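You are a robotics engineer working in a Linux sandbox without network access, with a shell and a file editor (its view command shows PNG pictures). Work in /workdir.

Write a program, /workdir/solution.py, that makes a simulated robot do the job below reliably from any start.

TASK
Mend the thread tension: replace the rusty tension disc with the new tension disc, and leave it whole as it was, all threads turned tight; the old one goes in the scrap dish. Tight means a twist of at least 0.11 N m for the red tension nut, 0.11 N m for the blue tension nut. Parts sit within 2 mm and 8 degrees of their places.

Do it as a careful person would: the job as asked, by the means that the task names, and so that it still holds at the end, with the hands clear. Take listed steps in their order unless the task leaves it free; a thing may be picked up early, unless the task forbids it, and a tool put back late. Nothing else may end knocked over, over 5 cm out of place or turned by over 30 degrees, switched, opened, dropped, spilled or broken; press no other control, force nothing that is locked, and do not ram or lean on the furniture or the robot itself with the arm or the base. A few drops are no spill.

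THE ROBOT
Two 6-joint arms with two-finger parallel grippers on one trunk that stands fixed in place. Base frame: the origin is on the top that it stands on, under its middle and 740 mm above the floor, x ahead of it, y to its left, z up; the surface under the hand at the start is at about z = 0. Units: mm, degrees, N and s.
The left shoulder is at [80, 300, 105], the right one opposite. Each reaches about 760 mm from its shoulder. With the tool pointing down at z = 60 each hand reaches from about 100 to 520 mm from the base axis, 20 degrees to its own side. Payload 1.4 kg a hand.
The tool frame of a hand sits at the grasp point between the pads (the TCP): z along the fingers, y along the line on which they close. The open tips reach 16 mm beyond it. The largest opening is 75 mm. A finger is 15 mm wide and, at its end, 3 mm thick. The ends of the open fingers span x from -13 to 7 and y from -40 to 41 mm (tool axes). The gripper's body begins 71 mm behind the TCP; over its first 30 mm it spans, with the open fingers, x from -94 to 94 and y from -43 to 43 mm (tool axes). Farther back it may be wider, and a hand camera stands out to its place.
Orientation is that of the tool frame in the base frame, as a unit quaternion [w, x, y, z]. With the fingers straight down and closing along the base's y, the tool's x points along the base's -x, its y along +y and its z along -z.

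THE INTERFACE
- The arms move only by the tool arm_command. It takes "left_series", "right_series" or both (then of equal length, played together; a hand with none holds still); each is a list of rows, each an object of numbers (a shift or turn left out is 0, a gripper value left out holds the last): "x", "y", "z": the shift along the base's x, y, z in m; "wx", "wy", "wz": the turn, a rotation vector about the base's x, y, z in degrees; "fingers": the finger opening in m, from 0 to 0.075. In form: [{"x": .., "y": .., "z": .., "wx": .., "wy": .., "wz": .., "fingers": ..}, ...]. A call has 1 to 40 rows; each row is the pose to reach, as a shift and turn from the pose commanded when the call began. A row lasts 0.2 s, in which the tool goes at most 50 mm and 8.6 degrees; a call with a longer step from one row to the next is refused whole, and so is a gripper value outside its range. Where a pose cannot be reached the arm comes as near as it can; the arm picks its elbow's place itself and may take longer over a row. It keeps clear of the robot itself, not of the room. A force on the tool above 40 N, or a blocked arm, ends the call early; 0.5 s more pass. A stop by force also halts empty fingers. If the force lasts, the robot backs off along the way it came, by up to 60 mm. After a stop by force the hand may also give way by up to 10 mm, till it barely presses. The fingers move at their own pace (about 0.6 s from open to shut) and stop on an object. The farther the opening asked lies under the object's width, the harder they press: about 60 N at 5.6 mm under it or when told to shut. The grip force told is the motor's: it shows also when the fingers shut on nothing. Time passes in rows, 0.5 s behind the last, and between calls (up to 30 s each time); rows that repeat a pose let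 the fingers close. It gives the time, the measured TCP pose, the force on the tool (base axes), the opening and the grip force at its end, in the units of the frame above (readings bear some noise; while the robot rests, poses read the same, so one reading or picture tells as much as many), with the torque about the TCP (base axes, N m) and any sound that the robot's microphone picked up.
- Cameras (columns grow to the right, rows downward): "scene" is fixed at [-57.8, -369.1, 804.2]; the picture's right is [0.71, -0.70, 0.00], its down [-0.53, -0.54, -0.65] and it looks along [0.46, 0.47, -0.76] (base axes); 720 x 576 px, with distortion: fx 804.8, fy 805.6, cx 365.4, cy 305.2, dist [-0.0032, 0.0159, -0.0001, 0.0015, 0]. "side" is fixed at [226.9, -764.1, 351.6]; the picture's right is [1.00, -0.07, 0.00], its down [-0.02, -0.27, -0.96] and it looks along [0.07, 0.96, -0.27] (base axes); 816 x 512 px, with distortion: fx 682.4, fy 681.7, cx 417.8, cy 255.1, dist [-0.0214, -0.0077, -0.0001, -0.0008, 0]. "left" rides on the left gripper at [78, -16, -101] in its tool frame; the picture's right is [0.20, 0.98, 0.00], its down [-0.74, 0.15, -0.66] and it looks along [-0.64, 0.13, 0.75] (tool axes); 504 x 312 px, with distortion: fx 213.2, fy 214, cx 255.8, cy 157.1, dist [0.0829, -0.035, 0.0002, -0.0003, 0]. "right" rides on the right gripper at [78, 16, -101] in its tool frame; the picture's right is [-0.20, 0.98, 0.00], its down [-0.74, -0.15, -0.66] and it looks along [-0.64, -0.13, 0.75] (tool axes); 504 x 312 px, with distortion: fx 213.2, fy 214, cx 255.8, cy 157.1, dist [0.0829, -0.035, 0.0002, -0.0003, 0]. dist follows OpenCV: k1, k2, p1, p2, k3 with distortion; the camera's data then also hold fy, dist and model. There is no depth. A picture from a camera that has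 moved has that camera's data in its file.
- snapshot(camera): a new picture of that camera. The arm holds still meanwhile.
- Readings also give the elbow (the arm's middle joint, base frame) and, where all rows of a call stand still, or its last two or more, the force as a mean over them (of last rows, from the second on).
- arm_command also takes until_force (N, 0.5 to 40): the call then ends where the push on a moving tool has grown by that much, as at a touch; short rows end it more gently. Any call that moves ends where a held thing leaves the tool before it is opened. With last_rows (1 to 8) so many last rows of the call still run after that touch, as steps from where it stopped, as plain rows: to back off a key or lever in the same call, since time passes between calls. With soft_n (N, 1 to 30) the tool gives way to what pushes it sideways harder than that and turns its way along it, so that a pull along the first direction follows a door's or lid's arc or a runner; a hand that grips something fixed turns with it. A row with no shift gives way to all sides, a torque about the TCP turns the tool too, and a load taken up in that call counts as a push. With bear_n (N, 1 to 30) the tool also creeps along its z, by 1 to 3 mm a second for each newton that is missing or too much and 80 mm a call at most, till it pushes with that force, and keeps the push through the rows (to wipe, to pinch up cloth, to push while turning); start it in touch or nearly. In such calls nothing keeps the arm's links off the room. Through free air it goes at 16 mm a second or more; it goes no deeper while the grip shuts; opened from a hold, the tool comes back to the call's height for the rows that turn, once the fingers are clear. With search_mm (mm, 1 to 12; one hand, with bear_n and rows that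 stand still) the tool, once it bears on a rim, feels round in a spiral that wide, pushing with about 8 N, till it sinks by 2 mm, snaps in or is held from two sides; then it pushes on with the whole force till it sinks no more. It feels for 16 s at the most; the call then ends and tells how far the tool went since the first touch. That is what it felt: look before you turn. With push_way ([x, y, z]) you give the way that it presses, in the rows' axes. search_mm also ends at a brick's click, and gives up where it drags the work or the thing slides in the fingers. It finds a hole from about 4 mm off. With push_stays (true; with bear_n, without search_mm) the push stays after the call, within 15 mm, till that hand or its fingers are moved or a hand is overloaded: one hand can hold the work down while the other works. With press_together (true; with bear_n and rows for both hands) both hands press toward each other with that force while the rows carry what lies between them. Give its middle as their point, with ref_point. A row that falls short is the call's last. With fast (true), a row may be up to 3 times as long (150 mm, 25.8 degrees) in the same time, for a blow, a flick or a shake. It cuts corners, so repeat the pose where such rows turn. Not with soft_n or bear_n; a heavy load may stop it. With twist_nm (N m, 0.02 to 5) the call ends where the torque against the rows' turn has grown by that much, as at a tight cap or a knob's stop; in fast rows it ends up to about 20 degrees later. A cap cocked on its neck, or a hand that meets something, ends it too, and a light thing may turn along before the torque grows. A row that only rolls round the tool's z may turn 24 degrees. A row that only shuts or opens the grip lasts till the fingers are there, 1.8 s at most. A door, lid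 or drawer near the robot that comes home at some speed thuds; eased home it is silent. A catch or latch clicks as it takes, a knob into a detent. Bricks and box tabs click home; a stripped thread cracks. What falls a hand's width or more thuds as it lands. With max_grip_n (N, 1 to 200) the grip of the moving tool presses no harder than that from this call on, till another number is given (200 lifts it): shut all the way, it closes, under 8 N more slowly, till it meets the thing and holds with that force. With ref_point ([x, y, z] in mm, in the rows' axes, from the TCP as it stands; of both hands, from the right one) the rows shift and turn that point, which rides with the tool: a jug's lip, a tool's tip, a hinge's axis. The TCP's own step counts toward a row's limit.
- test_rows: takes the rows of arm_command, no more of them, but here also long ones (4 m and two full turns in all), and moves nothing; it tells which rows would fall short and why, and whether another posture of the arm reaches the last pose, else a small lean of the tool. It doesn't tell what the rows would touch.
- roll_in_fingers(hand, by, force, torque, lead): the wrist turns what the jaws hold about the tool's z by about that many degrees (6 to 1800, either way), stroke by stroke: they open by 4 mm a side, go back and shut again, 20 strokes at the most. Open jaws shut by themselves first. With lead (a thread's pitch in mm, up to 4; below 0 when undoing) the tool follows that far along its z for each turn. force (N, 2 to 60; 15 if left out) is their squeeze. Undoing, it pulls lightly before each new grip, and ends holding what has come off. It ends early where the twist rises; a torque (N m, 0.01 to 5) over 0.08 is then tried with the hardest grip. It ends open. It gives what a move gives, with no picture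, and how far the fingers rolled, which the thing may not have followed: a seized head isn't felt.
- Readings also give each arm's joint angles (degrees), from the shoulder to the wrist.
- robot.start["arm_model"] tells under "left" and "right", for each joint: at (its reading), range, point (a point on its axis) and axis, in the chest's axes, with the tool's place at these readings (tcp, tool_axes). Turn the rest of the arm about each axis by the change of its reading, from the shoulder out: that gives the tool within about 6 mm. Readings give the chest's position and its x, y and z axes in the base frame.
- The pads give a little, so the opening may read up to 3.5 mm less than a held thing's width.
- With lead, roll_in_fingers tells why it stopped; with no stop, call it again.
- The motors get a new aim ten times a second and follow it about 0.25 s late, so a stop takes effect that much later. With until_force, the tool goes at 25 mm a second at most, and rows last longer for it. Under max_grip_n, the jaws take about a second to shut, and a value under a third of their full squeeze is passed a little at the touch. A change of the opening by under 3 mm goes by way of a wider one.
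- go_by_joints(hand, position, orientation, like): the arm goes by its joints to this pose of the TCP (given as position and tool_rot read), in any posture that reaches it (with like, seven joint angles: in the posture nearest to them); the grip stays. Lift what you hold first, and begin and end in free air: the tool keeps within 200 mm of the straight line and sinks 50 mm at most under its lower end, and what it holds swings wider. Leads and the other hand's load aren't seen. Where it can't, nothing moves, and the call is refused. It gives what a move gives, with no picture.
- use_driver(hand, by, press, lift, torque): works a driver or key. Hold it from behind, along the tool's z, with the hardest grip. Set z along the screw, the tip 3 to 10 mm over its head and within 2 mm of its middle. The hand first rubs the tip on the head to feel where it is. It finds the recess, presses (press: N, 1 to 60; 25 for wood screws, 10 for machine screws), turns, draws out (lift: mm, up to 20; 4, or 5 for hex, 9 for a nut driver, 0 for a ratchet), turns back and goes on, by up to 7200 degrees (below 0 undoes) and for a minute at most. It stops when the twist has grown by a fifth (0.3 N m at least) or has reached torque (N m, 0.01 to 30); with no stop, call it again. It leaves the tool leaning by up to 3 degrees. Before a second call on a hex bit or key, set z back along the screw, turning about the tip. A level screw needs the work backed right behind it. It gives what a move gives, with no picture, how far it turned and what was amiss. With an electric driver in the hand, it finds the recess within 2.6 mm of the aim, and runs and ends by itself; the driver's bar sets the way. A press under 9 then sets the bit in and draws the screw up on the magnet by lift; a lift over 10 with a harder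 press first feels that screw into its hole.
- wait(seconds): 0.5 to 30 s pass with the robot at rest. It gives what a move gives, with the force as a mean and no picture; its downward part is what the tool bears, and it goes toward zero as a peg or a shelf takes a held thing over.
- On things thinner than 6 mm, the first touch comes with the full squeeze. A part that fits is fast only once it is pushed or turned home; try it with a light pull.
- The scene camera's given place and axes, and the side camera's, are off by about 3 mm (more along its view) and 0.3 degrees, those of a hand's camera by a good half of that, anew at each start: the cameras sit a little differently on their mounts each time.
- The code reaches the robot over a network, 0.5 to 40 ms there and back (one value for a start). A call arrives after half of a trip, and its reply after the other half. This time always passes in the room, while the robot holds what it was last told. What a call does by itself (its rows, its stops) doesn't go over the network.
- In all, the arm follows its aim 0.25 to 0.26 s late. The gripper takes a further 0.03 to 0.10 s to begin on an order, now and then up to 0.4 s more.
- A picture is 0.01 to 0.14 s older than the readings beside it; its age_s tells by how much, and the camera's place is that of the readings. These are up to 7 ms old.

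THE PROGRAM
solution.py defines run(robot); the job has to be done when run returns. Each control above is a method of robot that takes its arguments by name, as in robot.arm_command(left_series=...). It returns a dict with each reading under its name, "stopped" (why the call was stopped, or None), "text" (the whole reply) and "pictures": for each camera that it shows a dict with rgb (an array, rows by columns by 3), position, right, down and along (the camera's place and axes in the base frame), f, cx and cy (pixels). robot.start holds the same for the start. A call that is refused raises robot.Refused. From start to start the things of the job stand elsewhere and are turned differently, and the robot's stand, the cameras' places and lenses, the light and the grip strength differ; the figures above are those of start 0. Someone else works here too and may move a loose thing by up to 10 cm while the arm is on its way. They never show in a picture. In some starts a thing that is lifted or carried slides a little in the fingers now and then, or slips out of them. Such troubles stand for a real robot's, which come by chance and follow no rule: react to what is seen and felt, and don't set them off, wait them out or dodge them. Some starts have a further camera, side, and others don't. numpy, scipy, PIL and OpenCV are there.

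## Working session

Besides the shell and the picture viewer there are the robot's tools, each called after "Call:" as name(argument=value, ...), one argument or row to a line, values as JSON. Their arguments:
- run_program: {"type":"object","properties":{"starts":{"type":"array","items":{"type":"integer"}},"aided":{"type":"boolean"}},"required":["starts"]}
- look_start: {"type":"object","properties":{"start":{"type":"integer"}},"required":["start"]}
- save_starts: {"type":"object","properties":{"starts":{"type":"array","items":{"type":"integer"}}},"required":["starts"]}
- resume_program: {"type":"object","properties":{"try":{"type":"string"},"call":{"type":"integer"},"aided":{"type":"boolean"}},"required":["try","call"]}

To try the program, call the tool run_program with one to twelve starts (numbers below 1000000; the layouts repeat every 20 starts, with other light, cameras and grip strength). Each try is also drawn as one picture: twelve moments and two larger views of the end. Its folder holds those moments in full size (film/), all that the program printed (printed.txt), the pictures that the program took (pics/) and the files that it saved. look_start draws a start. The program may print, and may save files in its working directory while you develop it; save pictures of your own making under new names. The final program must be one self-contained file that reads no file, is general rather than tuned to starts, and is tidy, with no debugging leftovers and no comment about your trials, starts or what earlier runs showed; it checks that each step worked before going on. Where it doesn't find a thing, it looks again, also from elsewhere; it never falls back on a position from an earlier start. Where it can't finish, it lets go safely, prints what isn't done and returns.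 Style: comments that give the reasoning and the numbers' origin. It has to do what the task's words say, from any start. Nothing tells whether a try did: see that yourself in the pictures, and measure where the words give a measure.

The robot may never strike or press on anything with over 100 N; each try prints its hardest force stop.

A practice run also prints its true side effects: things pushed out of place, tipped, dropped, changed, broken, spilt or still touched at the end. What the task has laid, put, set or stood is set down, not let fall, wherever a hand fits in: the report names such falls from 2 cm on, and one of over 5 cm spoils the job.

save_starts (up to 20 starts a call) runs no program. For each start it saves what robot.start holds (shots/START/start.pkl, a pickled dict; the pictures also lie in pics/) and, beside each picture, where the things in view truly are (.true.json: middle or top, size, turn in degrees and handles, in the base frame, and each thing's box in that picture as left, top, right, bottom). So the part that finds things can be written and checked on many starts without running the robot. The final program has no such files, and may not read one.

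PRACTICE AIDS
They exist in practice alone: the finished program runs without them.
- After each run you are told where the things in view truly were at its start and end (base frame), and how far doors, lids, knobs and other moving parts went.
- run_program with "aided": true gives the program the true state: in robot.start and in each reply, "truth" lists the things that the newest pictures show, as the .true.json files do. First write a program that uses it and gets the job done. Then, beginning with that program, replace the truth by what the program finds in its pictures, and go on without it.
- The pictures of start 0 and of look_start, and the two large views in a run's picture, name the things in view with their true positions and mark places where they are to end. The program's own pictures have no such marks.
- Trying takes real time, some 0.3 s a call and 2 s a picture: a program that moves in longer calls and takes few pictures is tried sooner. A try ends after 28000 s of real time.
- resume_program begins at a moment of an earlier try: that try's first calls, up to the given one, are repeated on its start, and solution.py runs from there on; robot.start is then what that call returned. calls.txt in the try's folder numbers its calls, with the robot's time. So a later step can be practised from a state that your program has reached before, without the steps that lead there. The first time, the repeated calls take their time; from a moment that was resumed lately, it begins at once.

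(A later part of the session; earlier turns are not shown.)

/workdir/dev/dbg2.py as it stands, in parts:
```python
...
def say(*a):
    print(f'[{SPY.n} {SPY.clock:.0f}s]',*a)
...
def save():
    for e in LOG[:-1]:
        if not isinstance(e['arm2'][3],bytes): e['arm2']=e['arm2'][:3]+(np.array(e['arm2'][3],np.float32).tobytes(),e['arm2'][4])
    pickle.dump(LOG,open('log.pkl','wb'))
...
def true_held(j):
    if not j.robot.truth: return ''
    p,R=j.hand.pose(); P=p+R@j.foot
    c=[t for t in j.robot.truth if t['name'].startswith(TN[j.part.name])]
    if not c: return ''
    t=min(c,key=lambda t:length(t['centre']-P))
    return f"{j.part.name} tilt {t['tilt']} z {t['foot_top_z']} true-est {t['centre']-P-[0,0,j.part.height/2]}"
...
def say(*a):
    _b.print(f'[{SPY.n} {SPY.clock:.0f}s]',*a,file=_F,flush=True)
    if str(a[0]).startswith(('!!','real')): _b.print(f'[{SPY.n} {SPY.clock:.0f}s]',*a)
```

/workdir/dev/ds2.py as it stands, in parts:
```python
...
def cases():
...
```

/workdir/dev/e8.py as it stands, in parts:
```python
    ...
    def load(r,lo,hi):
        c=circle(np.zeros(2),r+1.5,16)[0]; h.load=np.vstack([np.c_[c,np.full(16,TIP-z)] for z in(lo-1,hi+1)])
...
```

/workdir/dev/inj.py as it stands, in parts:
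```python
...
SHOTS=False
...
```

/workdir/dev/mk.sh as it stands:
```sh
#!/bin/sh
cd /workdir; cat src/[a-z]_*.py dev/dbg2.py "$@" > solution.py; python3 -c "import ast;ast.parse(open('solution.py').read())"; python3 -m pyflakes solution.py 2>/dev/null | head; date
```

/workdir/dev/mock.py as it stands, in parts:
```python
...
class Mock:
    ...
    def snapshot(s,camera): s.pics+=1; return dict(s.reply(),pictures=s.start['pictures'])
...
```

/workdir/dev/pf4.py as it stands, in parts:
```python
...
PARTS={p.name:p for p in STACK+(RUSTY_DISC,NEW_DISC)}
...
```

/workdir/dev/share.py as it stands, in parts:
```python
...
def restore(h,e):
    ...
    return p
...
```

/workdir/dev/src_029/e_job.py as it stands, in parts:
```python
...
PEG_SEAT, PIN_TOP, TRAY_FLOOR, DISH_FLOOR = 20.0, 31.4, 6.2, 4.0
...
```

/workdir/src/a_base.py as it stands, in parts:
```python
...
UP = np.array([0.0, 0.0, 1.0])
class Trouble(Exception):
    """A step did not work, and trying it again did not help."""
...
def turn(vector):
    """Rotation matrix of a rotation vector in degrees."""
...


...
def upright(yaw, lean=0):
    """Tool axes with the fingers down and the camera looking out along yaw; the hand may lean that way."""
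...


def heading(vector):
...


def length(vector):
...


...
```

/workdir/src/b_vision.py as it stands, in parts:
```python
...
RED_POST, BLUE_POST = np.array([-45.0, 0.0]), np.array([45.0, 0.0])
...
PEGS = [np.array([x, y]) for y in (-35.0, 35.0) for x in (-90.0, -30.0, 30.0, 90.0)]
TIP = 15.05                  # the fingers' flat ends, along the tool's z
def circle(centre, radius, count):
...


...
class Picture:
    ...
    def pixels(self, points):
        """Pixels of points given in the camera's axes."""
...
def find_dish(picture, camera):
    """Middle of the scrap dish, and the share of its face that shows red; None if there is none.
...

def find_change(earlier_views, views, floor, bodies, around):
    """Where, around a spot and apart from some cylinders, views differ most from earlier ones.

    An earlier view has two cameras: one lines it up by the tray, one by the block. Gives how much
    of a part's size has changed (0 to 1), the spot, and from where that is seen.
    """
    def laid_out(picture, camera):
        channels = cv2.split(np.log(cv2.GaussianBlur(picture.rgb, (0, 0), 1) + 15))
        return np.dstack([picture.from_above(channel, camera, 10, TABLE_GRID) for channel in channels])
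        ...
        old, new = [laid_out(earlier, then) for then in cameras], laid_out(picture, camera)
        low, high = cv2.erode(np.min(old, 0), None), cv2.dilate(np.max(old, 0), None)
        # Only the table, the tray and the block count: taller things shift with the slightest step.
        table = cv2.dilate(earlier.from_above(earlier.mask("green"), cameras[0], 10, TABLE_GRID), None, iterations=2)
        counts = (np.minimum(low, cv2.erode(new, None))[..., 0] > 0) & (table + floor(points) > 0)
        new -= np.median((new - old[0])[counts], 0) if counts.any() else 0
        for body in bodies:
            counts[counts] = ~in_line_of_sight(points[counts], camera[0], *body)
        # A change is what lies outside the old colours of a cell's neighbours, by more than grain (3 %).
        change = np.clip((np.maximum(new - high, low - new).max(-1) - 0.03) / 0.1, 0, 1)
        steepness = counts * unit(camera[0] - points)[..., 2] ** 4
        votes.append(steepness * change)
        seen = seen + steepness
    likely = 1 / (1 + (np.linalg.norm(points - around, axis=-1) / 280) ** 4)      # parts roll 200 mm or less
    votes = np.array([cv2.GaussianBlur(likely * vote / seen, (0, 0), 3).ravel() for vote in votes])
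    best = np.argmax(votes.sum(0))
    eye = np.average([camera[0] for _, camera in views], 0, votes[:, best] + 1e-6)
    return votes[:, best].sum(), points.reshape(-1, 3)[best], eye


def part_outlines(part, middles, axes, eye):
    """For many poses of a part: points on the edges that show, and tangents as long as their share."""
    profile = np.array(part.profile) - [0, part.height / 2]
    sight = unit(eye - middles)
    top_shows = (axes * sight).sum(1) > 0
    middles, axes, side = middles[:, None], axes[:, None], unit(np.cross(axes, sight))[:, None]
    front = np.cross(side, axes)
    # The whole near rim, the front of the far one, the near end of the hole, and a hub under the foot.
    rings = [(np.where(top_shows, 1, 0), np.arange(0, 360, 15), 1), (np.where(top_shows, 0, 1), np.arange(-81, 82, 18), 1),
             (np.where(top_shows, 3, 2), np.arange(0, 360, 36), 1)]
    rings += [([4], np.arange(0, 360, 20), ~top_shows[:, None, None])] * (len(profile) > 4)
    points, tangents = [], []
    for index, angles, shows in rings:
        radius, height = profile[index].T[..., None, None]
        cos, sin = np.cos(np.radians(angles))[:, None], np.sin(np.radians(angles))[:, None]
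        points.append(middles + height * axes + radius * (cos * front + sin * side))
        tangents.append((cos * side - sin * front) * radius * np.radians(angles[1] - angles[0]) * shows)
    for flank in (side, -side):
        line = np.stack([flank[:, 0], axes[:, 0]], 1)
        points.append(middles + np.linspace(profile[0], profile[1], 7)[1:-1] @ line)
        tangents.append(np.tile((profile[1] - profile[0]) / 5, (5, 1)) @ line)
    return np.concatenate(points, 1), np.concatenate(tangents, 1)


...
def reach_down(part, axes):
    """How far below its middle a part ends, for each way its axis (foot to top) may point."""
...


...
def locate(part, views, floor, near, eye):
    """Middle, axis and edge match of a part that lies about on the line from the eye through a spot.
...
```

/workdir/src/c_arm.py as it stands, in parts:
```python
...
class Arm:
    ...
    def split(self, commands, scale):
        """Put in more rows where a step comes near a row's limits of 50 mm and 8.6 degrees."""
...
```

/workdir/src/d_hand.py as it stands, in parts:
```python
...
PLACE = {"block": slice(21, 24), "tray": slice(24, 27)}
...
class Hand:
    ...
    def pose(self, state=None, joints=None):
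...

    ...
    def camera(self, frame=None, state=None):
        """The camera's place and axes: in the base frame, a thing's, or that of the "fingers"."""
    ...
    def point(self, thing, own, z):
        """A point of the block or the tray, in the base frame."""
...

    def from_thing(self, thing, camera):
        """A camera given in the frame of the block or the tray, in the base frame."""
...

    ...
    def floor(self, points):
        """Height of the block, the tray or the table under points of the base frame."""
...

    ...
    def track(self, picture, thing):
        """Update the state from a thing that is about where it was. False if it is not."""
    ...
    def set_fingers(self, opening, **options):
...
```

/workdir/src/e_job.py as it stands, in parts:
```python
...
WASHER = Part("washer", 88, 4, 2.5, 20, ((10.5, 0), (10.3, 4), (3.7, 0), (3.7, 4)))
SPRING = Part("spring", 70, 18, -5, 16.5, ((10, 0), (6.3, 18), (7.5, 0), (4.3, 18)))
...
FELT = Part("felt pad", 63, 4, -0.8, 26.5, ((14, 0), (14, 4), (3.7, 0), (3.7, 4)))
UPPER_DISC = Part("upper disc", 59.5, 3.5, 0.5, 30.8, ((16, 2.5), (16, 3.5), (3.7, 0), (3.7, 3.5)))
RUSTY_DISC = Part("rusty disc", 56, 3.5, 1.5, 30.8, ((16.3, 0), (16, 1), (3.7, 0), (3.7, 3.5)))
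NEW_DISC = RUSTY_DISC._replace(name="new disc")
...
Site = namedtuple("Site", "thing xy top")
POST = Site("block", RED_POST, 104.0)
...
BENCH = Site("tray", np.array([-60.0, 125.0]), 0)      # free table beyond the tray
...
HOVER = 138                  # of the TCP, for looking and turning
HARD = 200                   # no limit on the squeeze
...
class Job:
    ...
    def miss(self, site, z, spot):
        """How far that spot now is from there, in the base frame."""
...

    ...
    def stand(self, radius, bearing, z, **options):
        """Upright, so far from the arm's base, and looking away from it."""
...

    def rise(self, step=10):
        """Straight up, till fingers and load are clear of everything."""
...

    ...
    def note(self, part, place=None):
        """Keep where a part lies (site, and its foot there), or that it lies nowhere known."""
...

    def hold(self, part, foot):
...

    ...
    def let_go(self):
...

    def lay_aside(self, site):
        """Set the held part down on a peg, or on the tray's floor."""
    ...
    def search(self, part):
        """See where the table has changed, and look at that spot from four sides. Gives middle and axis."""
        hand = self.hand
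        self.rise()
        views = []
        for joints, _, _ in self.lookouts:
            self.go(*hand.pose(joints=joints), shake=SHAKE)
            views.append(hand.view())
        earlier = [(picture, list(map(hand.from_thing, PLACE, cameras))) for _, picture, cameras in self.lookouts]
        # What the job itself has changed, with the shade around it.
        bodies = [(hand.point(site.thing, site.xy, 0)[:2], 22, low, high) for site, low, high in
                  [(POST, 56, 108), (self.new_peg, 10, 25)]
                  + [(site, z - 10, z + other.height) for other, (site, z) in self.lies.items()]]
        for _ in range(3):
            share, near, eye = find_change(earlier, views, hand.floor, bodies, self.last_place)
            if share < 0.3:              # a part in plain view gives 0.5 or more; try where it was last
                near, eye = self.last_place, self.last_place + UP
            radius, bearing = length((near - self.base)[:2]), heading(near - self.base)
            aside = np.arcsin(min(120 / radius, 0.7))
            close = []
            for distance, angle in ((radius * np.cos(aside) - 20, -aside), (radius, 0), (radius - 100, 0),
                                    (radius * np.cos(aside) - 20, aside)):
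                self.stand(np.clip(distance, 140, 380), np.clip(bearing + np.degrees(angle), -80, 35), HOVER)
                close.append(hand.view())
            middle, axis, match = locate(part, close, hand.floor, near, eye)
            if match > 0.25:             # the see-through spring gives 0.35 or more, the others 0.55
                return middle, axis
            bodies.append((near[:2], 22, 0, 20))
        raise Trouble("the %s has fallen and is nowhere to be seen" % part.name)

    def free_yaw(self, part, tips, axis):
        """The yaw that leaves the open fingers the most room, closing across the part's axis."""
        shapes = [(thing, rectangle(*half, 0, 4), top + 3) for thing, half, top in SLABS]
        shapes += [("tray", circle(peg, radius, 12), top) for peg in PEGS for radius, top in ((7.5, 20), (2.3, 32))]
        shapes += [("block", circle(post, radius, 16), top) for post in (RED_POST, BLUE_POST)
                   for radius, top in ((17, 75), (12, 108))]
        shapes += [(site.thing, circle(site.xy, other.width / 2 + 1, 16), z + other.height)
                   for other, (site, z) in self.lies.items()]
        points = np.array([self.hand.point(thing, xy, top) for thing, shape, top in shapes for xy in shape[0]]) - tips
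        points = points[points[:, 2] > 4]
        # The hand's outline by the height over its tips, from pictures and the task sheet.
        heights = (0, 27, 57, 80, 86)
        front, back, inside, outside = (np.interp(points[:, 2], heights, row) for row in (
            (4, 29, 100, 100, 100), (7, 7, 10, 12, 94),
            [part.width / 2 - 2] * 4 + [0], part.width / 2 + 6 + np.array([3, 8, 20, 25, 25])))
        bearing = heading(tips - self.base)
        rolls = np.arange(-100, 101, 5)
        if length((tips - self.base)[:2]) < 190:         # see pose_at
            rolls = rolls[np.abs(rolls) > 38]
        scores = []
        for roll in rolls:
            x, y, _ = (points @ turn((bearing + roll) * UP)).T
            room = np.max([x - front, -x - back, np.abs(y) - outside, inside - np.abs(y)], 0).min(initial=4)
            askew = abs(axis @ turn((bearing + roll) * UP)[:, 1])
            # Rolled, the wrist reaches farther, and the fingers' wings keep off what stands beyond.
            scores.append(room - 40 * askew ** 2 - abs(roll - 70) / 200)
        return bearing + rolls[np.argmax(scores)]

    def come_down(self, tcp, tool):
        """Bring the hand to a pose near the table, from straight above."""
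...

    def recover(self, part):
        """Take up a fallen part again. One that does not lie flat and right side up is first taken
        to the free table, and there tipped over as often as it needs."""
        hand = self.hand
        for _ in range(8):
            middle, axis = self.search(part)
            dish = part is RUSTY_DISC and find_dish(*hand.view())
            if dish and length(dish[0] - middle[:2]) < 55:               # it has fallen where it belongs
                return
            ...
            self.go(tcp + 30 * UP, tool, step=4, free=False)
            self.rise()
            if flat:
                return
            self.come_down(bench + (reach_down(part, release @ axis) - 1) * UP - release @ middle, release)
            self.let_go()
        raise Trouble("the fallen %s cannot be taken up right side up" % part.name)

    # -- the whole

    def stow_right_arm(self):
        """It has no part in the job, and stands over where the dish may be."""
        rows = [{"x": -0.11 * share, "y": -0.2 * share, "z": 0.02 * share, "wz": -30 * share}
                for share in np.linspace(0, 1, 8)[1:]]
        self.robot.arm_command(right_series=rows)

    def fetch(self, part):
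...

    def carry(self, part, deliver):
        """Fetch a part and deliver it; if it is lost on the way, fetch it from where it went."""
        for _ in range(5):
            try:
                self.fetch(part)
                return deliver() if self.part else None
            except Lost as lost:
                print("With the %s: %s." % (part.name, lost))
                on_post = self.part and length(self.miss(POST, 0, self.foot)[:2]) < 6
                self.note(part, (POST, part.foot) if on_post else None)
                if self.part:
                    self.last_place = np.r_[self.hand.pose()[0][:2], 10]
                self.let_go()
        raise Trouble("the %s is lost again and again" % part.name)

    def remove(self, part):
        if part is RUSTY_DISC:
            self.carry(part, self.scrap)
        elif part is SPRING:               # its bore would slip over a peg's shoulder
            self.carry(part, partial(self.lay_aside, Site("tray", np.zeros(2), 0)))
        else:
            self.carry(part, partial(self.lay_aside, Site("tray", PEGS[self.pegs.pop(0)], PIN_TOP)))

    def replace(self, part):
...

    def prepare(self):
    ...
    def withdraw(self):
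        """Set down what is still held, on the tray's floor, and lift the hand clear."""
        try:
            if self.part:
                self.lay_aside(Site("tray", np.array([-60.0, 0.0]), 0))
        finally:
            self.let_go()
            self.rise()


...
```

```bash
cd /workdir && grep -A400 -- "-- drop new disc" runs/032_start24/full.txt | grep -v "fit \|held\|contact" | cut -c1-200 | sed -n '1p;10,24p'; echo;  grep -A400 -- "-- drop new disc" runs/032_start29/full.txt | grep -v "fit \|held\|contact" | cut -c1-200 | head -24; grep -A12 -- "-- drop rusty" runs/032_start24/full.txt runs/032_start29/full.txt| cut -c20-200
```

```text
[419 681s] -- drop new disc at [205. -89.] 107
[453 722s]    shut 26.5
[464 743s]    change 0.79 [207. -99.]
[472 750s]    located new disc [ 194. -108.] 30.4 axis [ 0.  0. -1.] match 0.71 true tilt 180 z [30.0, 34.0] off [-18.   5.   2.]
[472 750s]    roll 100 r 160
[477 763s]    came down lag [-6.82  4.72  8.61] tips z 33.3 rot [ 1.  2. -1.] F [-1.3  3.9 13.2] q [ 47. -25. 142.  68.  90.  81.]
[478 764s]    shut 0.0
[488 785s]    change 0.71 [ 204. -100.]
[496 791s]    located new disc [ 190. -113.] 30.9 axis [ 0.  0. -1.] match 0.72 true tilt 180 z [30.0, 34.0] off [-18.   4.   1.]
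[496 791s]    roll 100 r 155
[500 800s]    >> arm_command ["left hand out of reach, approached as far as the arm can: row 4 (row 4: the arm would meet the robot's body; short by 6.0 mm and 2.0 degrees)"]
[501 801s]    >> arm_command ["left hand out of reach, approached as far as the arm can: row 1 (row 1: the arm would meet the robot's body; short by 3.0 mm and 0.0 degrees)"]
[501 801s]    came down lag [-2.5   3.06 20.3 ] tips z 45.4 rot [1. 1. 0.] F [-1.   0.2 -0.5] q [ 48. -26. 140.  72.  92.  82.]
[502 802s]    shut 0.0
[512 822s]    change 0.67 [205. -98.]
[520 828s]    located new disc [ 190. -112.] 31.0 axis [ 0.  0. -1.] match 0.72 true tilt 180 z [30.0, 34.0] off [-18.   4.   1.]

[454 756s] -- drop new disc at [ 94. -39.] 101
[464 773s]    change 0.6 [60. 43.]
[472 781s]    located new disc [64. 56.] 18.5 axis [-0.77  0.29 -0.56] match 0.40 true tilt 0 z [20.0, 24.0] off [-98. -17.   4.]
[472 781s]    roll 0 r 321
[477 793s]    came down lag [ 0.82 -0.61  2.28] tips z 15.8 rot [-0. -0.  0.] F [-0.2 -0.8  0.5] q [ 3. 24. 97. 60. 88. -1.]
[478 794s]    shut 0.0
[488 814s]    change 0.57 [60. 43.]
[496 822s]    located new disc [62. 56.] 18.9 axis [-0.77  0.29 -0.56] match 0.40 true tilt 0 z [20.0, 24.0] off [-98. -20.   3.]
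[496 822s]    roll 0 r 321
[501 834s]    came down lag [0.31 0.12 2.95] tips z 16.9 rot [ 0. -0. -0.] F [0.7 0.7 1.7] q [ 2. 23. 98. 60. 88. -1.]
[502 835s]    shut 0.0
[512 854s]    change 0.59 [60. 43.]
[520 862s]    located new disc [61. 56.] 19.3 axis [-0.77  0.29 -0.56] match 0.39 true tilt 180 z [20.0, 24.0] off [-92.  37.   3.]
[520 862s]    roll 0 r 321
[525 874s]    came down lag [ 0.47 -0.34  1.53] tips z 15.8 rot [ 0. -0. -0.] F [0.6 1.4 1.6] q [ 2. 23. 98. 60. 88. -1.]
[526 875s]    shut 0.0
[536 895s]    change 0.58 [60. 43.]
[544 903s]    located new disc [60. 57.] 18.1 axis [-0.77  0.3  -0.56] match 0.40 true tilt 180 z [20.0, 24.0] off [-94.  36.   4.]
[544 903s]    roll 0 r 322
[549 916s]    came down lag [ 0.39 -0.29  2.07] tips z 15.1 rot [ 0. -0.  0.] F [-1.1 -0.3  2.5] q [ 2. 24. 98. 60. 88. -0.]
[550 917s]    shut 0.0
[560 937s]    change 0.57 [61. 43.]
[568 944s]    located new disc [63. 56.] 18.5 axis [-0.77  0.28 -0.57] match 0.39 true tilt 0 z [20.0, 24.0] off [-98. -19.   4.]
[568 944s]    roll 0 r 321
ll.txt:[386 633s] -- drop rusty disc at [207. -87.] 120
ll.txt-[387 634s] == take rusty disc
ll.txt-[393 640s]    settled block z 54.5 [ 1.1   0.96 -0.23] in 2
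ll.txt-[394 642s]    shut 31.0
ll.txt-[395 644s]      contact move: foot z 99.2 lag [ 0.64 -0.03  0.24]  F [ 0.3  0.9 -1.4]
ll.txt-[396 645s]      contact move: foot z 108.4 lag [ 0.94  0.24 -0.65]  F [ 0.6  0.3 -1.5]
ll.txt-[396 645s]    took [-0.57 -0.   13.35] open 31.0 55.6
ll.txt-[396 645s] == scrap real 911 in calls 876
ll.txt-[399 648s]      held rusty disc tilt 172 z [149.0, 157.0] true-est [-14.9    6.77   0.48] open 31.0
ll.txt-[399 648s]    dish (array([310., 140.]), np.float32(0.33653122))
ll.txt-[402 651s]      held rusty disc tilt 178 z [133.0, 138.0] true-est [-16.81   7.37   0.79] open 31.0
ll.txt-[402 651s]    dish (array([307.5, 140. ]), np.float32(0.7588764))
ll.txt-[406 661s] == take new disc

ll.txt:[423 701s] -- drop rusty disc at [237. -92.] 101
ll.txt-[424 702s] == take rusty disc
ll.txt-[433 712s]    settled block z 54.5 [ 0.01  0.03 -0.54] in 3
ll.txt-[434 714s]    shut 30.4
ll.txt-[435 717s]      contact move: foot z 98.3 lag [-1.    0.15 -0.7 ]  F [-0.8  0.6 -1.3]
ll.txt-[436 718s]      contact move: foot z 108.4 lag [-0.71  0.43 -0.6 ]  F [-0.2  0.2 -1.2]
ll.txt-[436 718s]    took [ 0.59 -0.   13.01] open 30.4 53.1
ll.txt-[436 718s] == scrap real 977 in calls 933
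ll.txt-[439 721s]      held  open 30.4
ll.txt-[439 721s]    dish (array([ 327.5, -162.5]), np.float32(0.32826614))
ll.txt-[442 727s]      held  open 30.4
ll.txt-[442 727s]    dish (array([ 325., -160.]), np.float32(0.7183333))
ll.txt-[446 743s] == take new disc
```

```bash
cd /workdir && for p in "016_start1 held.thing" "024_start18 held.thing" "024_start1 TROUBLE"; do set -- $p; f=runs/$1/full.txt; [ -f $f ] || f=runs/$1/printed.txt; echo == $1; grep -B5 -A5 "$2" $f | cut -c1-170 | head -12; done; tail -12 runs/029_start109/calls.txt | cut -c1-150
```

```text
== 016_start1
[41 80s]      roll tips z 95.7 lag [ 0.42 -0.46 -4.77] tz -0.04 q6 103 lag 0.4 23.8 26.1
[45 89s]      roll tips z 95.5 lag [ 0.22 -0.95 -5.57] tz -0.04 q6 103 lag 0.0 24.0 26.3
[49 97s]      roll tips z 102.0 lag [-0.92 -0.09  0.28] tz -0.04 q6 103 lag 0.1 23.6 31.2
[50 98s]      roll tips z 106.3 lag [-1.29 -0.12  0.59] tz -0.02 q6 104 lag -0.1 23.6 30.9
[54 104s]    load red nut [ 0.    0.   14.55] -> [ 0.3   0.   14.55] open 23.6 true [294.0, 206.0, 128.0] [120.0, 136.0] tilt 0 est [293.81 194.2  118.32]
[63 118s]    >> arm_command ['stopped in row 9 (left hand): the held thing left the tool; the commanded pose is now the measured one']
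Not done: the red nut slipped out of the fingers.
  T tension block [241.0, -49.0, 52.0] [0.0, 104.0] 0
  T felt pad [227.0, -6.0, 54.0] [52.0, 56.0] 0
  T tension disc [225.0, 142.0, 22.0] [20.0, 24.0] 180
  T tension disc [227.0, -6.0, 61.0] [59.0, 63.0] 0
== 024_start18
[49 93s]      roll tips z 96.6 lag [ 3.14  1.33 -4.5 ] tz -0.04 q6 103 lag 0.9 23.4 26.3
[53 102s]      roll tips z 99.8 lag [ 2.52  1.23 -1.94] tz -0.02 q6 103 lag 0.8 23.9 27.6
[57 110s]      roll tips z 100.4 lag [ 3.03  1.13 -1.75] tz -0.01 q6 103 lag 0.7 23.5 28.2
[58 111s]      roll tips z 102.9 lag [ 1.21  1.63 -3.25] tz 0.0 q6 103 lag 0.2 23.5 27.7
[62 120s]      roll tips z 98.9 lag [ 2.88  1.2  -3.26] tz -0.35 q6 101 lag 2.5 23.6 26.2
[66 128s]    >> arm_command ['stopped in row 11 (left hand): the held thing left the tool; the commanded pose is now the measured one']
[66 128s]      roll tips z 97.6 lag [17.22 -8.9  -4.49] tz 0.03 q6 32 lag 0.0 0.0 0.0
[70 135s]      roll tips z 99.9 lag [ 7.11  5.9  -2.18] tz -0.03 q6 102 lag 1.8 22.4 28.6
[74 144s]      roll tips z 101.8 lag [ 2.53  0.55 -0.29] tz -0.01 q6 102 lag 1.4 23.6 28.0
[75 144s]      roll tips z 102.6 lag [-0.02  2.99 -3.53] tz 0.01 q6 103 lag 0.8 23.6 28.2
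[78 151s] !!!! TROUBLE the fingers do not find the nut opening 5.2
== 024_start1
[105 174s]      contact move: foot z 99.4 lag [-0.58 -0.84  0.42]  F [ 0.3  0.7 -1.1]
[106 174s]      held spring tilt 0 z [99.0, 117.0] true-est [ 9.92 11.62 -0.3 ] open 17.1
[107 175s]      contact move: foot z 109.1 lag [-0.96 -0.48  0.09]  F [-1.7  3.7 -2.4]
[107 175s]    took [-0.79 -0.   20.23] open 17.1 10.9
[109 179s]    >> arm_command ['heard: thud', 'stopped in row 10 (left hand): the held thing left the tool; the commanded pose is now the measured one']
[109 179s] !!!! TROUBLE the spring slipped out of the fingers opening 0.0
[111 180s]    T tension block [241, -49, 52] 0 | felt pad [227, -5, 54] 0 | tension disc [225, 142, 22] 180 | tension disc [227, -5, 61] 0 | felt pad [227, -5, 65] 0 | sp
[113 181s]    T tension block [241, -49, 52] 0 | felt pad [227, -5, 54] 0 | tension disc [225, 142, 22] 180 | tension disc [227, -5, 61] 0 | felt pad [227, -5, 65] 0 | sp
[113 181s] == take cup
[121 192s]    settled block z 67.8 [-1.53 -0.41  0.57] in 3
[123 194s]      held cup tilt 0 z [67.0, 74.0] true-est [ 9.22 11.42  0.51] open 27.6
144 231.4 s arm_command
145 233.6 s arm_command
146 233.6 s snapshot
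147 237.5 s arm_command
148 237.6 s snapshot
149 240.2 s arm_command
150 240.2 s snapshot
151 242.9 s arm_command
152 243.0 s snapshot
153 245.4 s arm_command
154 246.3 s arm_command
155 248.7 s arm_command
```

```bash
cd /workdir && cat dev/pf4.py | head -60; cat dev/mkres.py; cat dev/goon.py
```

```text
import sys,time,os; sys.path.insert(0,'/workdir/dev'); from ds2 import *
exec(open('/workdir/src/e_job.py').read().split('class Job')[0])
PARTS={p.name:p for p in STACK+(RUSTY_DISC,NEW_DISC)}
def show(part,views,c,a,size=36,sc=4):
    ims=[]
    for p,(eye,R) in views:
        P,_=part_outlines(part,c[None],a[None],eye); px=p.pixels((P[0]-eye)@R); m=p.pixels((c-eye)@R).round().astype(int)
        im=cv2.copyMakeBorder(p.data['rgb'][...,::-1].copy(),200,200,200,200,0); m=np.clip(m,-100,[600,400]); im=im[200+m[1]-size//2-4:200+m[1]+size//2+4,200+m[0]-size//2-4:200+m[0]+size//2+4]
        im=cv2.resize(im,None,fx=sc,fy=sc,interpolation=cv2.INTER_CUBIC)
        for q in px: cv2.circle(im,tuple(int(v) for v in (q-m+size//2+4+.5)*sc),1,(255,0,255),-1)
        ims.append(im)
    return np.hstack(ims)
def one(i):
    c=C[i]; part=PARTS[c['name']]; views=[(p,p.frames['tray']) for p in c['views']]; t=time.time()
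    b=c['after'][2]; eb,ab=b.frames['block']; et,at=b.frames['tray']; post=et+at@ab.T@(np.r_[RED_POST,0]-eb)
    bodies=[(post[:2],19,52,108)]+([(PEGS[3],18,10,25)] if part is NEW_DISC else [])
    sh,near,eye=find_change(*[[(p,p.frames['tray']) for p in c[k]] for k in('before','after')],bodies)
    ce,a,s=locate(part,views,near,eye)
    tilt=np.degrees(np.arccos(a[2])); T=c['true']['tilt']
    if c['name'] in('new disc','rusty disc'): T=180-T
    if c['name'] in('washer','felt pad'): tilt,T=min(tilt,180-tilt),min(T,180-T)
    bad=abs(tilt-T)>15 or length(ce-c['own'])>4.5
    return bad,f"{i} {c['name']} share {sh:.2f} err {(ce-c['own']).round()} tilt {tilt:.0f} true {T} s {s:.2f} {time.time()-t:.1f}s",show(part,views,ce,a),ce-c['own']
if __name__=='__main__':
    C=cases(); I=[i for i,c in enumerate(C) if c['views'] and os.environ.get('ONLY','') in c['name']]
    from multiprocessing import Pool
    cv2.setNumThreads(1)
    R=Pool(2).map(one,I)
    print('\n'.join(r[1] for r in R if r[0] or 'ONLY' in os.environ)); print(len(R),np.std([r[3] for r in R if not r[0]],0))
    B=[r[2] for r in R if r[0] or 'ONLY' in os.environ][:14]
    if len(B)%2: B.append(B[0]*0)
    cv2.imwrite('/tmp/v.png',np.vstack([np.hstack(B[k:k+2]) for k in range(0,len(B),2)]))
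import sys,pickle,base64,zlib
run,n=sys.argv[1],int(sys.argv[2])
L=pickle.load(open(run+'/log.pkl','rb')); e=[e for e in L if e['n']==n][0]
st=pickle.load(open('/workdir/shots/%d/start.pkl'%(int(run.rstrip('/').split('start')[-1])%20),'rb'))
e={k:v for k,v in e.items() if k not in('data','truth')}
e['start']=e.get('start') or {k:v for k,v in st.items() if k not in('pictures','truth')}
print("RESUME=%r"%base64.b64encode(zlib.compress(pickle.dumps(e))).decode())
def goon(name):
    f=getattr(Job,name)
    def g(s,part):
        if name=='replace' and part.name not in s.lies: return
        try: f(s,part)
        except Trouble as t:
            say('!!!! TROUBLE',t,'opening',s.arm.opening)
            s.hand.set_fingers(OPEN); s.hold(None,TIPS); s.hand.snap(); truths(); s.rise(); s.hand.go(s.hand.pose()[0]+[0,0,30],s.hand.pose()[1]); s.hand.snap(); truths()
        save()
    setattr(Job,name,g)
def truths():
    say('   T',' | '.join(f"{t['name']} {[int(v) for v in t['centre']]} {t['tilt']}" for t in SPY.truth or []))
goon('remove'); goon('replace')
```

```bash
cd /workdir && cat > /tmp/fp.py <<'E'
import sys; sys.path.insert(0,'/workdir/dev'); from locs import *
L=pickle.load(open('/workdir/runs/032_start29/log.pkl','rb')); h=mk(29)
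print([e['n'] for e in L][:20])
idx=[i for i,e in enumerate(L) if e['n']==464][0]
import itertools
first=[i for i,e in enumerate(L) if abs(e['joints']-L[idx-3]['joints']).max()<1][0]
rows=[]
for b in (first,idx-3):
    r=[]
    for k in range(b,b+4):
        p=restore(h,L[k]); h.load=None
        for t in('block','tray'): h.track(p,t)
        eye,R=h.camera('tray'); px=p.pixels((np.array([60,43,10.])-eye)@R); im=p.data['rgb'][...,::-1].copy(); cv2.circle(im,tuple(int(v) for v in px),12,(255,0,255)); r.append(im)
    rows.append(np.hstack(r))
cv2.imwrite('/tmp/v.png',cv2.resize(np.vstack(rows),None,fx=.8,fy=.8,interpolation=cv2.INTER_AREA))
E
python3 /tmp/fp.py
```

```text
[3, 5, 7, 9, 11, 13, 15, 17, 19, 21, 23, 68, 74, 76, 78, 80, 82, 84, 86, 88]
```

View /tmp/v.png

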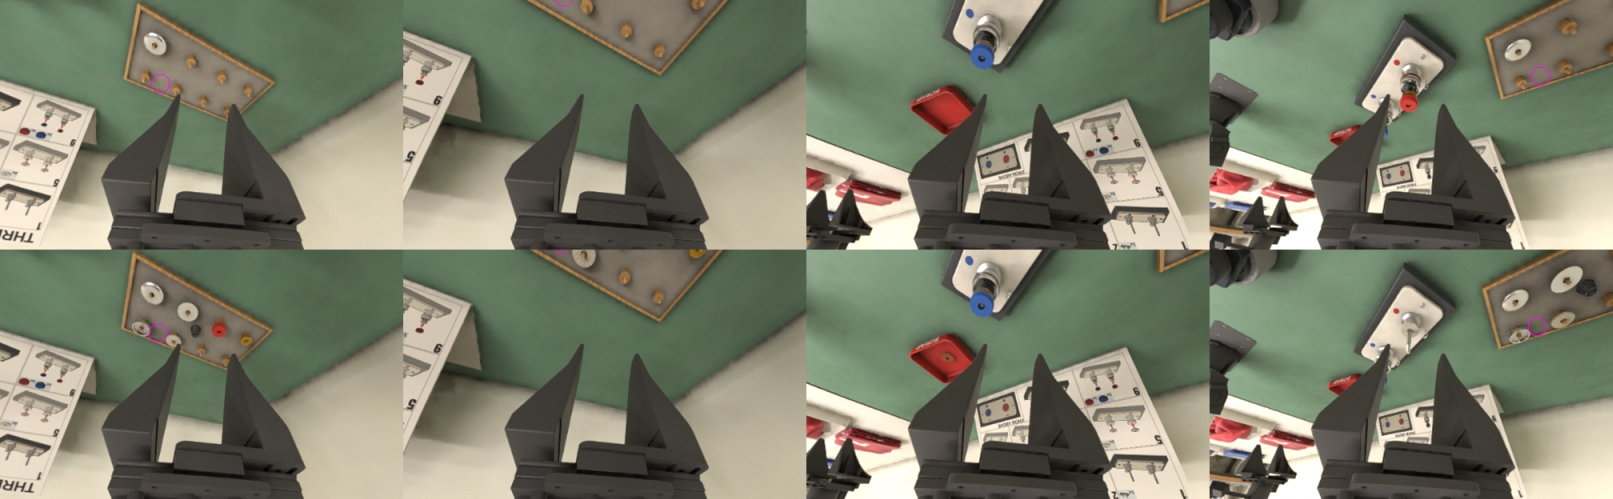

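```bash
cd /workdir && cat >> /tmp/fp.py <<'E'
ims=[]
for k in [first,idx-3,idx,idx+1,idx+2,idx+3]:
    p=restore(h,L[k]); h.load=None
    for t in('block','tray'): h.track(p,t)
    eye,R=h.camera('tray'); u,v=p.pixels((np.array([60,43,10.])-eye)@R).astype(int); im=cv2.copyMakeBorder(p.data['rgb'][...,::-1].copy(),100,100,100,100,0)
    ims.append(cv2.resize(im[v+55:v+145,u+55:u+145],None,fx=3,fy=3,interpolation=cv2.INTER_CUBIC))
cv2.imwrite('/tmp/v.png',np.hstack(ims))
E
python3 /tmp/fp.py >/dev/null
```

```text
(no output)
```

View /tmp/v.png

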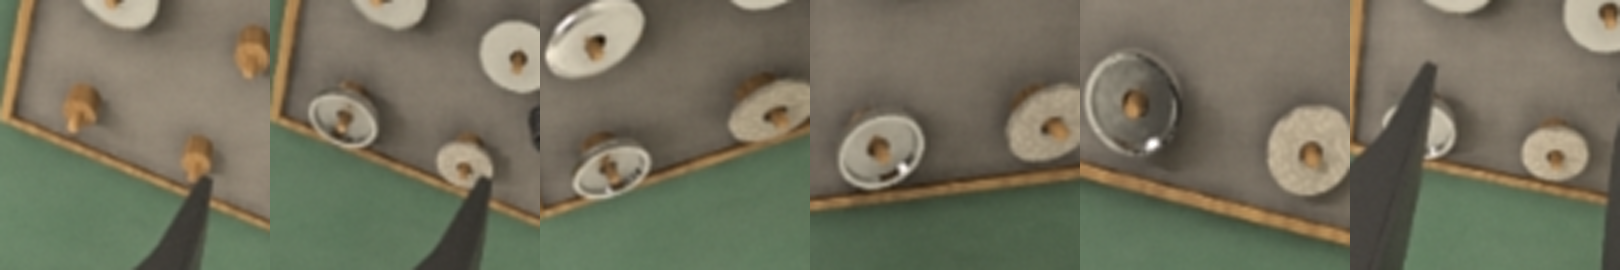

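```bash
cd /workdir && cat > dev/chgeval.py <<'E'
import sys,glob; sys.path.insert(0,'/workdir/dev'); from locs import *
import pf4, inspect
src=open('/workdir/src/b_vision.py').read(); src=src[src.index('def find_change'):src.index('def part_outlines')]
def variant(dark,bright):
    g=dict(globals()); exec(src.replace("(np.maximum(new - high, low - new).max(-1) - 0.03)",f"np.maximum(new - high - {bright}, low - new - {dark}).max(-1)"),g); return g['find_change']
VAR=[variant(*v) for v in ((.03,.03),(.08,.03),(.12,.03),(.16,.03))]
def dorun(d):
    L=pickle.load(open(d+'/log.pkl','rb')); h=mk(int(d.split('start')[-1])); out=[]
    def view(k):
        p=restore(h,L[k]); h.load=None
        for t in('block','tray'): h.track(p,t)
        return p,h.camera(),list(map(h.camera,PLACE))
    last=None
    for i,e in enumerate(L):
        if 'loc' not in e or 'loc' in L[i-4]: continue
        key=(e['loc'][0],tuple(np.round(e['loc'][1]/40)))
        if key==last: continue
        last=key
        f=[k for k in range(30) if abs(L[k]['joints']-L[i-7]['joints']).max()<1.5][0]
        B=[view(k) for k in range(f,f+4)]; A=[view(k)[:2] for k in range(i-7,i-3)]
        earlier=[(p,list(map(h.from_thing,PLACE,c))) for p,_,c in B]
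        lies=[(POST,56,108),(Site('tray',PEGS[3],0),10,25)]+[(Site(*s),z-10,z+PARTS[n].height) for n,(s,z) in e['lies'].items()]
        bodies=[(h.point(s.thing,s.xy,0)[:2],22,lo,hi) for s,lo,hi in lies]; near=e['loc'][1]; r=[]
        for v in VAR:
            s,n,_=v(earlier,A,h.floor,bodies,near); s2,n2,_=v(earlier,A,h.floor,bodies+[(n[:2],30,0,20)],near)
            r.append(f"{s:.2f}{'*' if length(n-near)>15 else ' '}/{s2:.2f}")
        ok=e.get('true') and length((e['true']['centre']-near)[:2])<28
        out.append(f"{d[-11:]} {e['loc'][0]:10} {'' if ok else 'FALSE':5} "+'  '.join(r))
    return out
if __name__=='__main__':
    from multiprocessing import Pool
    cv2.setNumThreads(1)
    for o in Pool(2).map(dorun,sorted(glob.glob('/workdir/runs/'+sys.argv[1]))): print('\n'.join(o))
E
python3 dev/chgeval.py '03[12]_start*'
cat > /tmp/c30.py <<'E'
import sys; sys.path.insert(0,'/workdir/dev'); from chgeval import *
h=mk(0)
for c in cases():
    if not c['views'] or c['name'] not in('spring','rusty disc'): continue
    h.state=c['views'][-1].state; own=h.point('tray',c['own'][:2],c['own'][2]); h.state=c['after'][-1].state
    bodies=[(h.point('block',RED_POST,0)[:2],22,56,108),(h.point('tray',PEGS[3],0)[:2],22,10,25)]; r=[]
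    for v in VAR:
        s,n,e=v([(p,[h.from_thing(t,p.frames[t]) for t in PLACE]) for p in c['before']],[(p,p.frames[None]) for p in c['after']],h.floor,bodies,own+[60,-50,0]); r.append(f"{s:.2f}{'*' if length((n-own)[:2])>20 else ' '}")
    print(c['name'],*r)
E
python3 /tmp/c30.py
```

```text
031_start20 red nut          0.90 /0.23  0.87 /0.17  0.86 /0.17  0.84 /0.16
031_start20 washer           0.73 /0.69  0.66 /0.65  0.63*/0.61  0.61*/0.57
031_start20 cup              0.75 /0.34  0.67 /0.18  0.64 /0.18  0.62 /0.18
031_start20 cup              0.91 /0.20  0.89 /0.15  0.86 /0.14  0.84 /0.14
031_start20 felt pad         0.74 /0.36  0.71 /0.21  0.69 /0.15  0.68 /0.10
031_start20 new disc   FALSE 0.52*/0.44  0.29*/0.29  0.29*/0.14  0.29*/0.09
031_start20 new disc   FALSE 0.48*/0.45  0.32*/0.30  0.32*/0.15  0.32*/0.10
031_start20 new disc   FALSE 0.58 /0.55  0.35*/0.30  0.22*/0.18  0.22*/0.13
031_start20 new disc   FALSE 0.58*/0.54  0.39*/0.32  0.25*/0.20  0.20*/0.16
031_start20 new disc   FALSE 0.58*/0.49  0.40*/0.29  0.25*/0.21  0.21*/0.15
031_start20 new disc   FALSE 0.55*/0.49  0.38*/0.29  0.29*/0.24  0.29*/0.14
031_start20 new disc   FALSE 0.59*/0.52  0.42*/0.26  0.28*/0.20  0.20*/0.19
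031_start20 new disc   FALSE 0.57*/0.53  0.39*/0.32  0.24*/0.24  0.24*/0.13
031_start22 red nut          0.86 /0.15  0.81 /0.03  0.79 /0.03  0.77 /0.03
031_start22 red nut          0.94 /0.02  0.92 /0.01  0.91 /0.01  0.89 /0.01
031_start22 washer           0.78 /0.34  0.71 /0.16  0.66 /0.07  0.61 /0.03
031_start22 spring           0.91 /0.30  0.87 /0.16  0.83 /0.08  0.79 /0.06
031_start22 upper disc       0.94 /0.56  0.93 /0.34  0.91 /0.24  0.91 /0.18
031_start22 upper disc       0.91 /0.55  0.89 /0.34  0.89 /0.23  0.89 /0.14
031_start22 rusty disc FALSE 0.14*/0.07  0.14*/0.04  0.14*/0.02  0.14*/0.02
031_start22 rusty disc FALSE 0.09*/0.05  0.09*/0.02  0.09*/0.02  0.09*/0.02
031_start22 rusty disc FALSE 0.14*/0.07  0.14*/0.04  0.14*/0.02  0.14*/0.02
031_start22 rusty disc FALSE 0.39 /0.14  0.32 /0.14  0.27 /0.14  0.22 /0.14
031_start22 rusty disc FALSE 0.76 /0.73  0.70*/0.70  0.70*/0.65  0.70*/0.63
031_start24 red nut    FALSE 0.86 /0.06  0.84 /0.03  0.83 /0.01  0.81 /0.01
031_start24 red nut          0.94 /0.09  0.92 /0.01  0.90 /0.01  0.89 /0.01
031_start24 cup        FALSE 0.63*/0.12  0.61*/0.08  0.60*/0.08  0.58*/0.08
031_start24 cup              0.91 /0.13  0.88 /0.03  0.87 /0.03  0.85 /0.03
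031_start24 felt pad         0.74 /0.40  0.69 /0.35  0.65 /0.31  0.64 /0.22
031_start24 upper disc FALSE 0.82 /0.45  0.78 /0.31  0.75 /0.22  0.74 /0.14
031_start24 rusty disc       0.90 /0.33  0.88 /0.33  0.87 /0.33  0.86 /0.33
031_start29 red nut          0.92 /0.03  0.91 /0.02  0.89 /0.02  0.87 /0.02
031_start29 red nut          0.92 /0.06  0.90 /0.06  0.88 /0.06  0.86 /0.06
031_start29 red nut          0.92 /0.02  0.89 /0.01  0.87 /0.01  0.85 /0.01

032_start22 red nut          0.86 /0.12  0.82 /0.04  0.79 /0.02  0.77 /0.02
032_start22 washer           0.84 /0.28  0.80 /0.09  0.77 /0.04  0.74 /0.04
032_start22 upper disc       0.87 /0.56  0.83 /0.38  0.81 /0.26  0.80 /0.16
032_start22 rusty disc FALSE 0.15*/0.07  0.15*/0.04  0.15*/0.03  0.15*/0.03
032_start22 upper disc       0.71 /0.47  0.59 /0.30  0.49 /0.30  0.41 /0.30
032_start22 upper disc FALSE 0.83*/0.55  0.82*/0.40  0.82*/0.33  0.82*/0.33
032_start22 upper disc       0.89 /0.36  0.88 /0.21  0.88 /0.19  0.87 /0.19
032_start22 upper disc       0.88 /0.39  0.87 /0.25  0.87 /0.19  0.87 /0.19
032_start22 upper disc       0.89 /0.40  0.88 /0.26  0.88 /0.17  0.88 /0.17
032_start22 upper disc       0.88 /0.39  0.88 /0.26  0.87 /0.19  0.87 /0.19
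032_start22 upper disc       0.88 /0.39  0.87 /0.25  0.87 /0.17  0.87 /0.17
032_start22 upper disc FALSE 0.88 /0.41  0.88 /0.27  0.87 /0.17  0.87 /0.17
032_start24 red nut    FALSE 0.85 /0.04  0.84 /0.03  0.82 /0.03  0.80 /0.03
032_start24 cup        FALSE 0.71 /0.26  0.65 /0.09  0.63*/0.09  0.61*/0.09
032_start24 cup              0.91 /0.17  0.89 /0.07  0.87 /0.07  0.86 /0.07
032_start24 felt pad   FALSE 0.78 /0.63  0.73 /0.46  0.70 /0.35  0.68 /0.25
032_start24 upper disc FALSE 0.87 /0.51  0.82 /0.42  0.80 /0.32  0.79 /0.24
032_start24 new disc   FALSE 0.79 /0.50  0.77 /0.50  0.74 /0.50  0.67 /0.50
032_start24 new disc   FALSE 0.68 /0.48  0.64 /0.48  0.61 /0.48  0.56 /0.48
032_start24 new disc   FALSE 0.71 /0.51  0.68 /0.51  0.64 /0.51  0.59 /0.51
032_start24 new disc   FALSE 0.70 /0.54  0.65 /0.54  0.62 /0.54  0.57 /0.54
032_start29 red nut          0.88 /0.04  0.86 /0.01  0.84 /0.00  0.82 /0.00
032_start29 washer           0.51 /0.06  0.43 /0.03  0.38 /0.03  0.34 /0.03
032_start29 spring           0.90 /0.25  0.87 /0.08  0.84 /0.02  0.81 /0.02
032_start29 cup              0.74 /0.24  0.71 /0.07  0.68 /0.05  0.65 /0.05
032_start29 cup              0.89 /0.25  0.86 /0.06  0.84 /0.02  0.82 /0.02
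032_start29 felt pad         0.81 /0.44  0.76 /0.24  0.73 /0.12  0.70 /0.03
032_start29 upper disc       0.83 /0.57  0.78 /0.34  0.75 /0.15  0.73 /0.05
032_start29 new disc   FALSE 0.61 /0.47  0.37 /0.29  0.17 /0.15  0.09*/0.07
032_start29 new disc   FALSE 0.31 /0.29  0.18 /0.12  0.10 /0.08  0.08*/0.05
spring 0.89  0.84  0.81  0.77 
spring 0.52  0.49  0.46  0.44 
rusty disc 0.88  0.86  0.85  0.85 
spring 0.89  0.85  0.82  0.78 
rusty disc 0.90  0.88  0.87  0.86 
spring 0.87  0.82  0.78  0.75 
spring 0.78  0.75  0.72  0.70 
spring 0.87  0.83  0.79  0.75 
```

```bash
cd /workdir && python3 - <<'E'
s=open('src/b_vision.py').read()
s=s.replace('''        # A change is what lies outside the old colours of a cell's neighbours, by more than grain (3 %).
        change = np.clip((np.maximum(new - high, low - new).max(-1) - 0.03) / 0.1, 0, 1)
''','''        # A change goes beyond the old colours of a cell's neighbours, by more than grain (3 %) or shade (14 %).
        change = np.clip(np.maximum(new - high - 0.03, low - new - 0.14).max(-1) / 0.1, 0, 1)
''')
open('src/b_vision.py','w').write(s)
s=open('src/e_job.py').read()
a=s.index("        # What the job itself has changed"); b=s.index("    def free_yaw")
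s=s[:a]+'''        # What the job itself has changed, with the shade around it.
        bodies = [(hand.point(site.thing, site.xy, 0)[:2], 22, low, high) for site, low, high in
                  [(POST, 56, 108), (self.new_peg, 10, 25)]
                  + [(site, z - 10, z + other.height) for other, (site, z) in self.lies.items()]]
        spots = [(0.3, self.last_place, self.last_place + UP)]       # a part in plain view gives more than 0.3
        for _ in range(3):
            spots.append(find_change(earlier, views, hand.floor, bodies, self.last_place))
            bodies.append((spots[-1][1][:2], 22, 0, 20))
        for _, near, eye in sorted(spots, key=lambda spot: -spot[0]):
            radius, bearing = length((near - self.base)[:2]), heading(near - self.base)
            aside = np.arcsin(min(120 / radius, 0.7))
            close = []
            for distance, angle in ((radius * np.cos(aside) - 20, -aside), (radius, 0), (radius - 100, 0),
                                    (radius * np.cos(aside) - 20, aside)):
                self.stand(np.clip(distance, 140, 380), np.clip(bearing + np.degrees(angle), -80, 35), HOVER)
                close.append(hand.view())
            middle, axis, match = locate(part, close, hand.floor, near, eye)
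            another = any(length(middle - hand.point(site.thing, site.xy, z)) < 12 for site, z in self.lies.values())
            # The see-through spring matches by 0.35 or more, the other parts by 0.55 or more.
            if match > (0.25 if part is SPRING else 0.48) and not another:
                self.last_place = middle.copy()
                return middle, axis
        raise Trouble("the %s has fallen and is nowhere to be seen" % part.name)

'''+s[b:]
a=s.index("    def recover("); b=s.index("    # -- the whole")
s=s[:a]+'''    def leave_on_bench(self, tool, spot, height, topple=False):
        """Set the held part down on the free table, with a spot of the tool frame at this height."""
        self.rise()
        self.last_place = self.hand.point("tray", BENCH.xy, height)
        self.come_down(self.last_place - tool @ spot, tool)
        if topple:               # in a light grip it pivots on, over its lower edge
            self.hand.set_fingers(0, max_grip_n=3)
            self.go(self.last_place - tool @ spot + turn(heading(tool[:, 0]) * UP) @ [14, 0, -5], tool,
                    step=1.5, free=False)
        self.let_go()

    def recover(self, part):
        """Take up a fallen part again. One that does not lie flat and right side up is first taken
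        to the free table, and there tipped over as often as it needs."""
        hand = self.hand
        for _ in range(8):
            middle, axis = self.search(part)
            dish = part is RUSTY_DISC and find_dish(*hand.view())
            if dish and length(dish[0] - middle[:2]) < 55:               # it has fallen where it belongs
                return
            if part in (WASHER, FELT, RUSTY_DISC) and axis[2] < 0:       # either side may be up
                axis = -axis
            flat = axis[2] > 0.99
            depth = 4 + part.height / 2 * abs(axis[2])                   # of the tips beyond its middle
            if flat:
                middle[2] = part.height / 2 + min(hand.floor(middle), PEG_SEAT,
                                                  key=lambda z: abs(z + part.height / 2 - middle[2]))
                depth -= 1
            if part is SPRING:
                depth = min(depth, 6)
            left = self.bearing(BENCH) + 90
            ahead, aside, _ = axis @ turn(left * UP)
            tipping = (length(middle - hand.point("tray", BENCH.xy, 0)) < 40
                       and axis[2] < 0.5 and ahead > -0.3 and abs(aside) < 0.4)
            if tipping:          # fingers and body let the hand lean 28 degrees one way and 50 the other
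                tool, release = upright(left, 28), upright(left - 170, -50)
            else:
                tool = upright(self.free_yaw(part, middle - depth * UP, axis))
                release = upright(left if axis @ tool[:, 0] <= 0 else left - 180)
            hand.set_fingers(part.width + 12)
            self.come_down(middle - tool @ [-2 if tipping else 1, 0, TIP - depth], tool)
            hand.set_fingers(0, max_grip_n=HARD)
            if not -4 < self.arm.opening - part.width < 5:
                self.let_go()
                continue
            tcp, tool = hand.pose()
            middle, axis = (middle - tcp) @ tool * [1, 0, 1], axis @ tool
            self.hold(part, middle + [0, 0, reach_down(part, tool @ axis)])
            self.go(tcp + 30 * UP, tool, step=4, free=False)
            if flat:
                return
            self.leave_on_bench(release, middle, reach_down(part, release @ axis) - 1, tipping and part.height < 8)
        raise Trouble("the fallen %s cannot be taken up right side up" % part.name)

'''+s[b:]
a=s.index("    def carry("); b=s.index("    def remove(")
s=s[:a]+'''    def carry(self, part, deliver):
        """Fetch a part and deliver it. If it is lost on the way, or lies so badly in the fingers
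        that it does not go to its place, take it up anew from where it then is."""
        for _ in range(5):
            try:
                self.fetch(part)
                return deliver() if self.part else None
            except Lost as lost:
                print("With the %s: %s." % (part.name, lost))
                on_post = self.part and length(self.miss(POST, 0, self.foot)[:2]) < 6
                self.note(part, (POST, part.foot) if on_post else None)
                if self.part:
                    self.last_place = np.r_[self.hand.pose()[0][:2], 10]
                self.let_go()
            except Trouble as trouble:
                if not self.part:
                    raise
                print("With the %s: %s." % (part.name, trouble))
                self.note(part)
                self.leave_on_bench(upright(self.bearing(BENCH) + 90), self.foot, 0)
        raise Trouble("the %s does not get to its place in five attempts" % part.name)

'''+s[b:]
s=s.replace('''        """Set down what is still held, on the tray's floor, and lift the hand clear."""
        try:
            if self.part:
                self.lay_aside(Site("tray", np.array([-60.0, 0.0]), 0))
''','''        """Set down what is still held, and lift the hand clear."""
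        try:
            if self.part:
                self.leave_on_bench(upright(self.bearing(BENCH) + 90), self.foot, 0)
''')
open('src/e_job.py','w').write(s)
E
cat > dev/flip.py <<'E'
ONLY=(); SHOTS=True
def steps(s):
    def go():
        s.prepare(); s.fetch(NEW_DISC); s.rounds=0
        for part in (UPPER_DISC,NEW_DISC,UPPER_DISC,NEW_DISC):
            s.leave_on_bench(upright(s.bearing(BENCH)+90),s.foot,0); s.story=['x']
            try: s.recover(part)
            finally: say('!!',part.name,s.story); save(); s.story=[]
    return [('x',go)]
Job.steps=steps
_lg=Job.let_go
def lg(s):
    if s.part and s.story:
        s.robot.snapshot(camera='side' if 'side' in s.robot.start['pictures'] else 'scene'); say('   before release',true_held(s),s.arm.opening,s.arm.grip)
    _lg(s)
Job.let_go=lg
E
dev/mk.sh dev/inj.py dev/flip.py
```

```text
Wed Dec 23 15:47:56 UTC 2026
```

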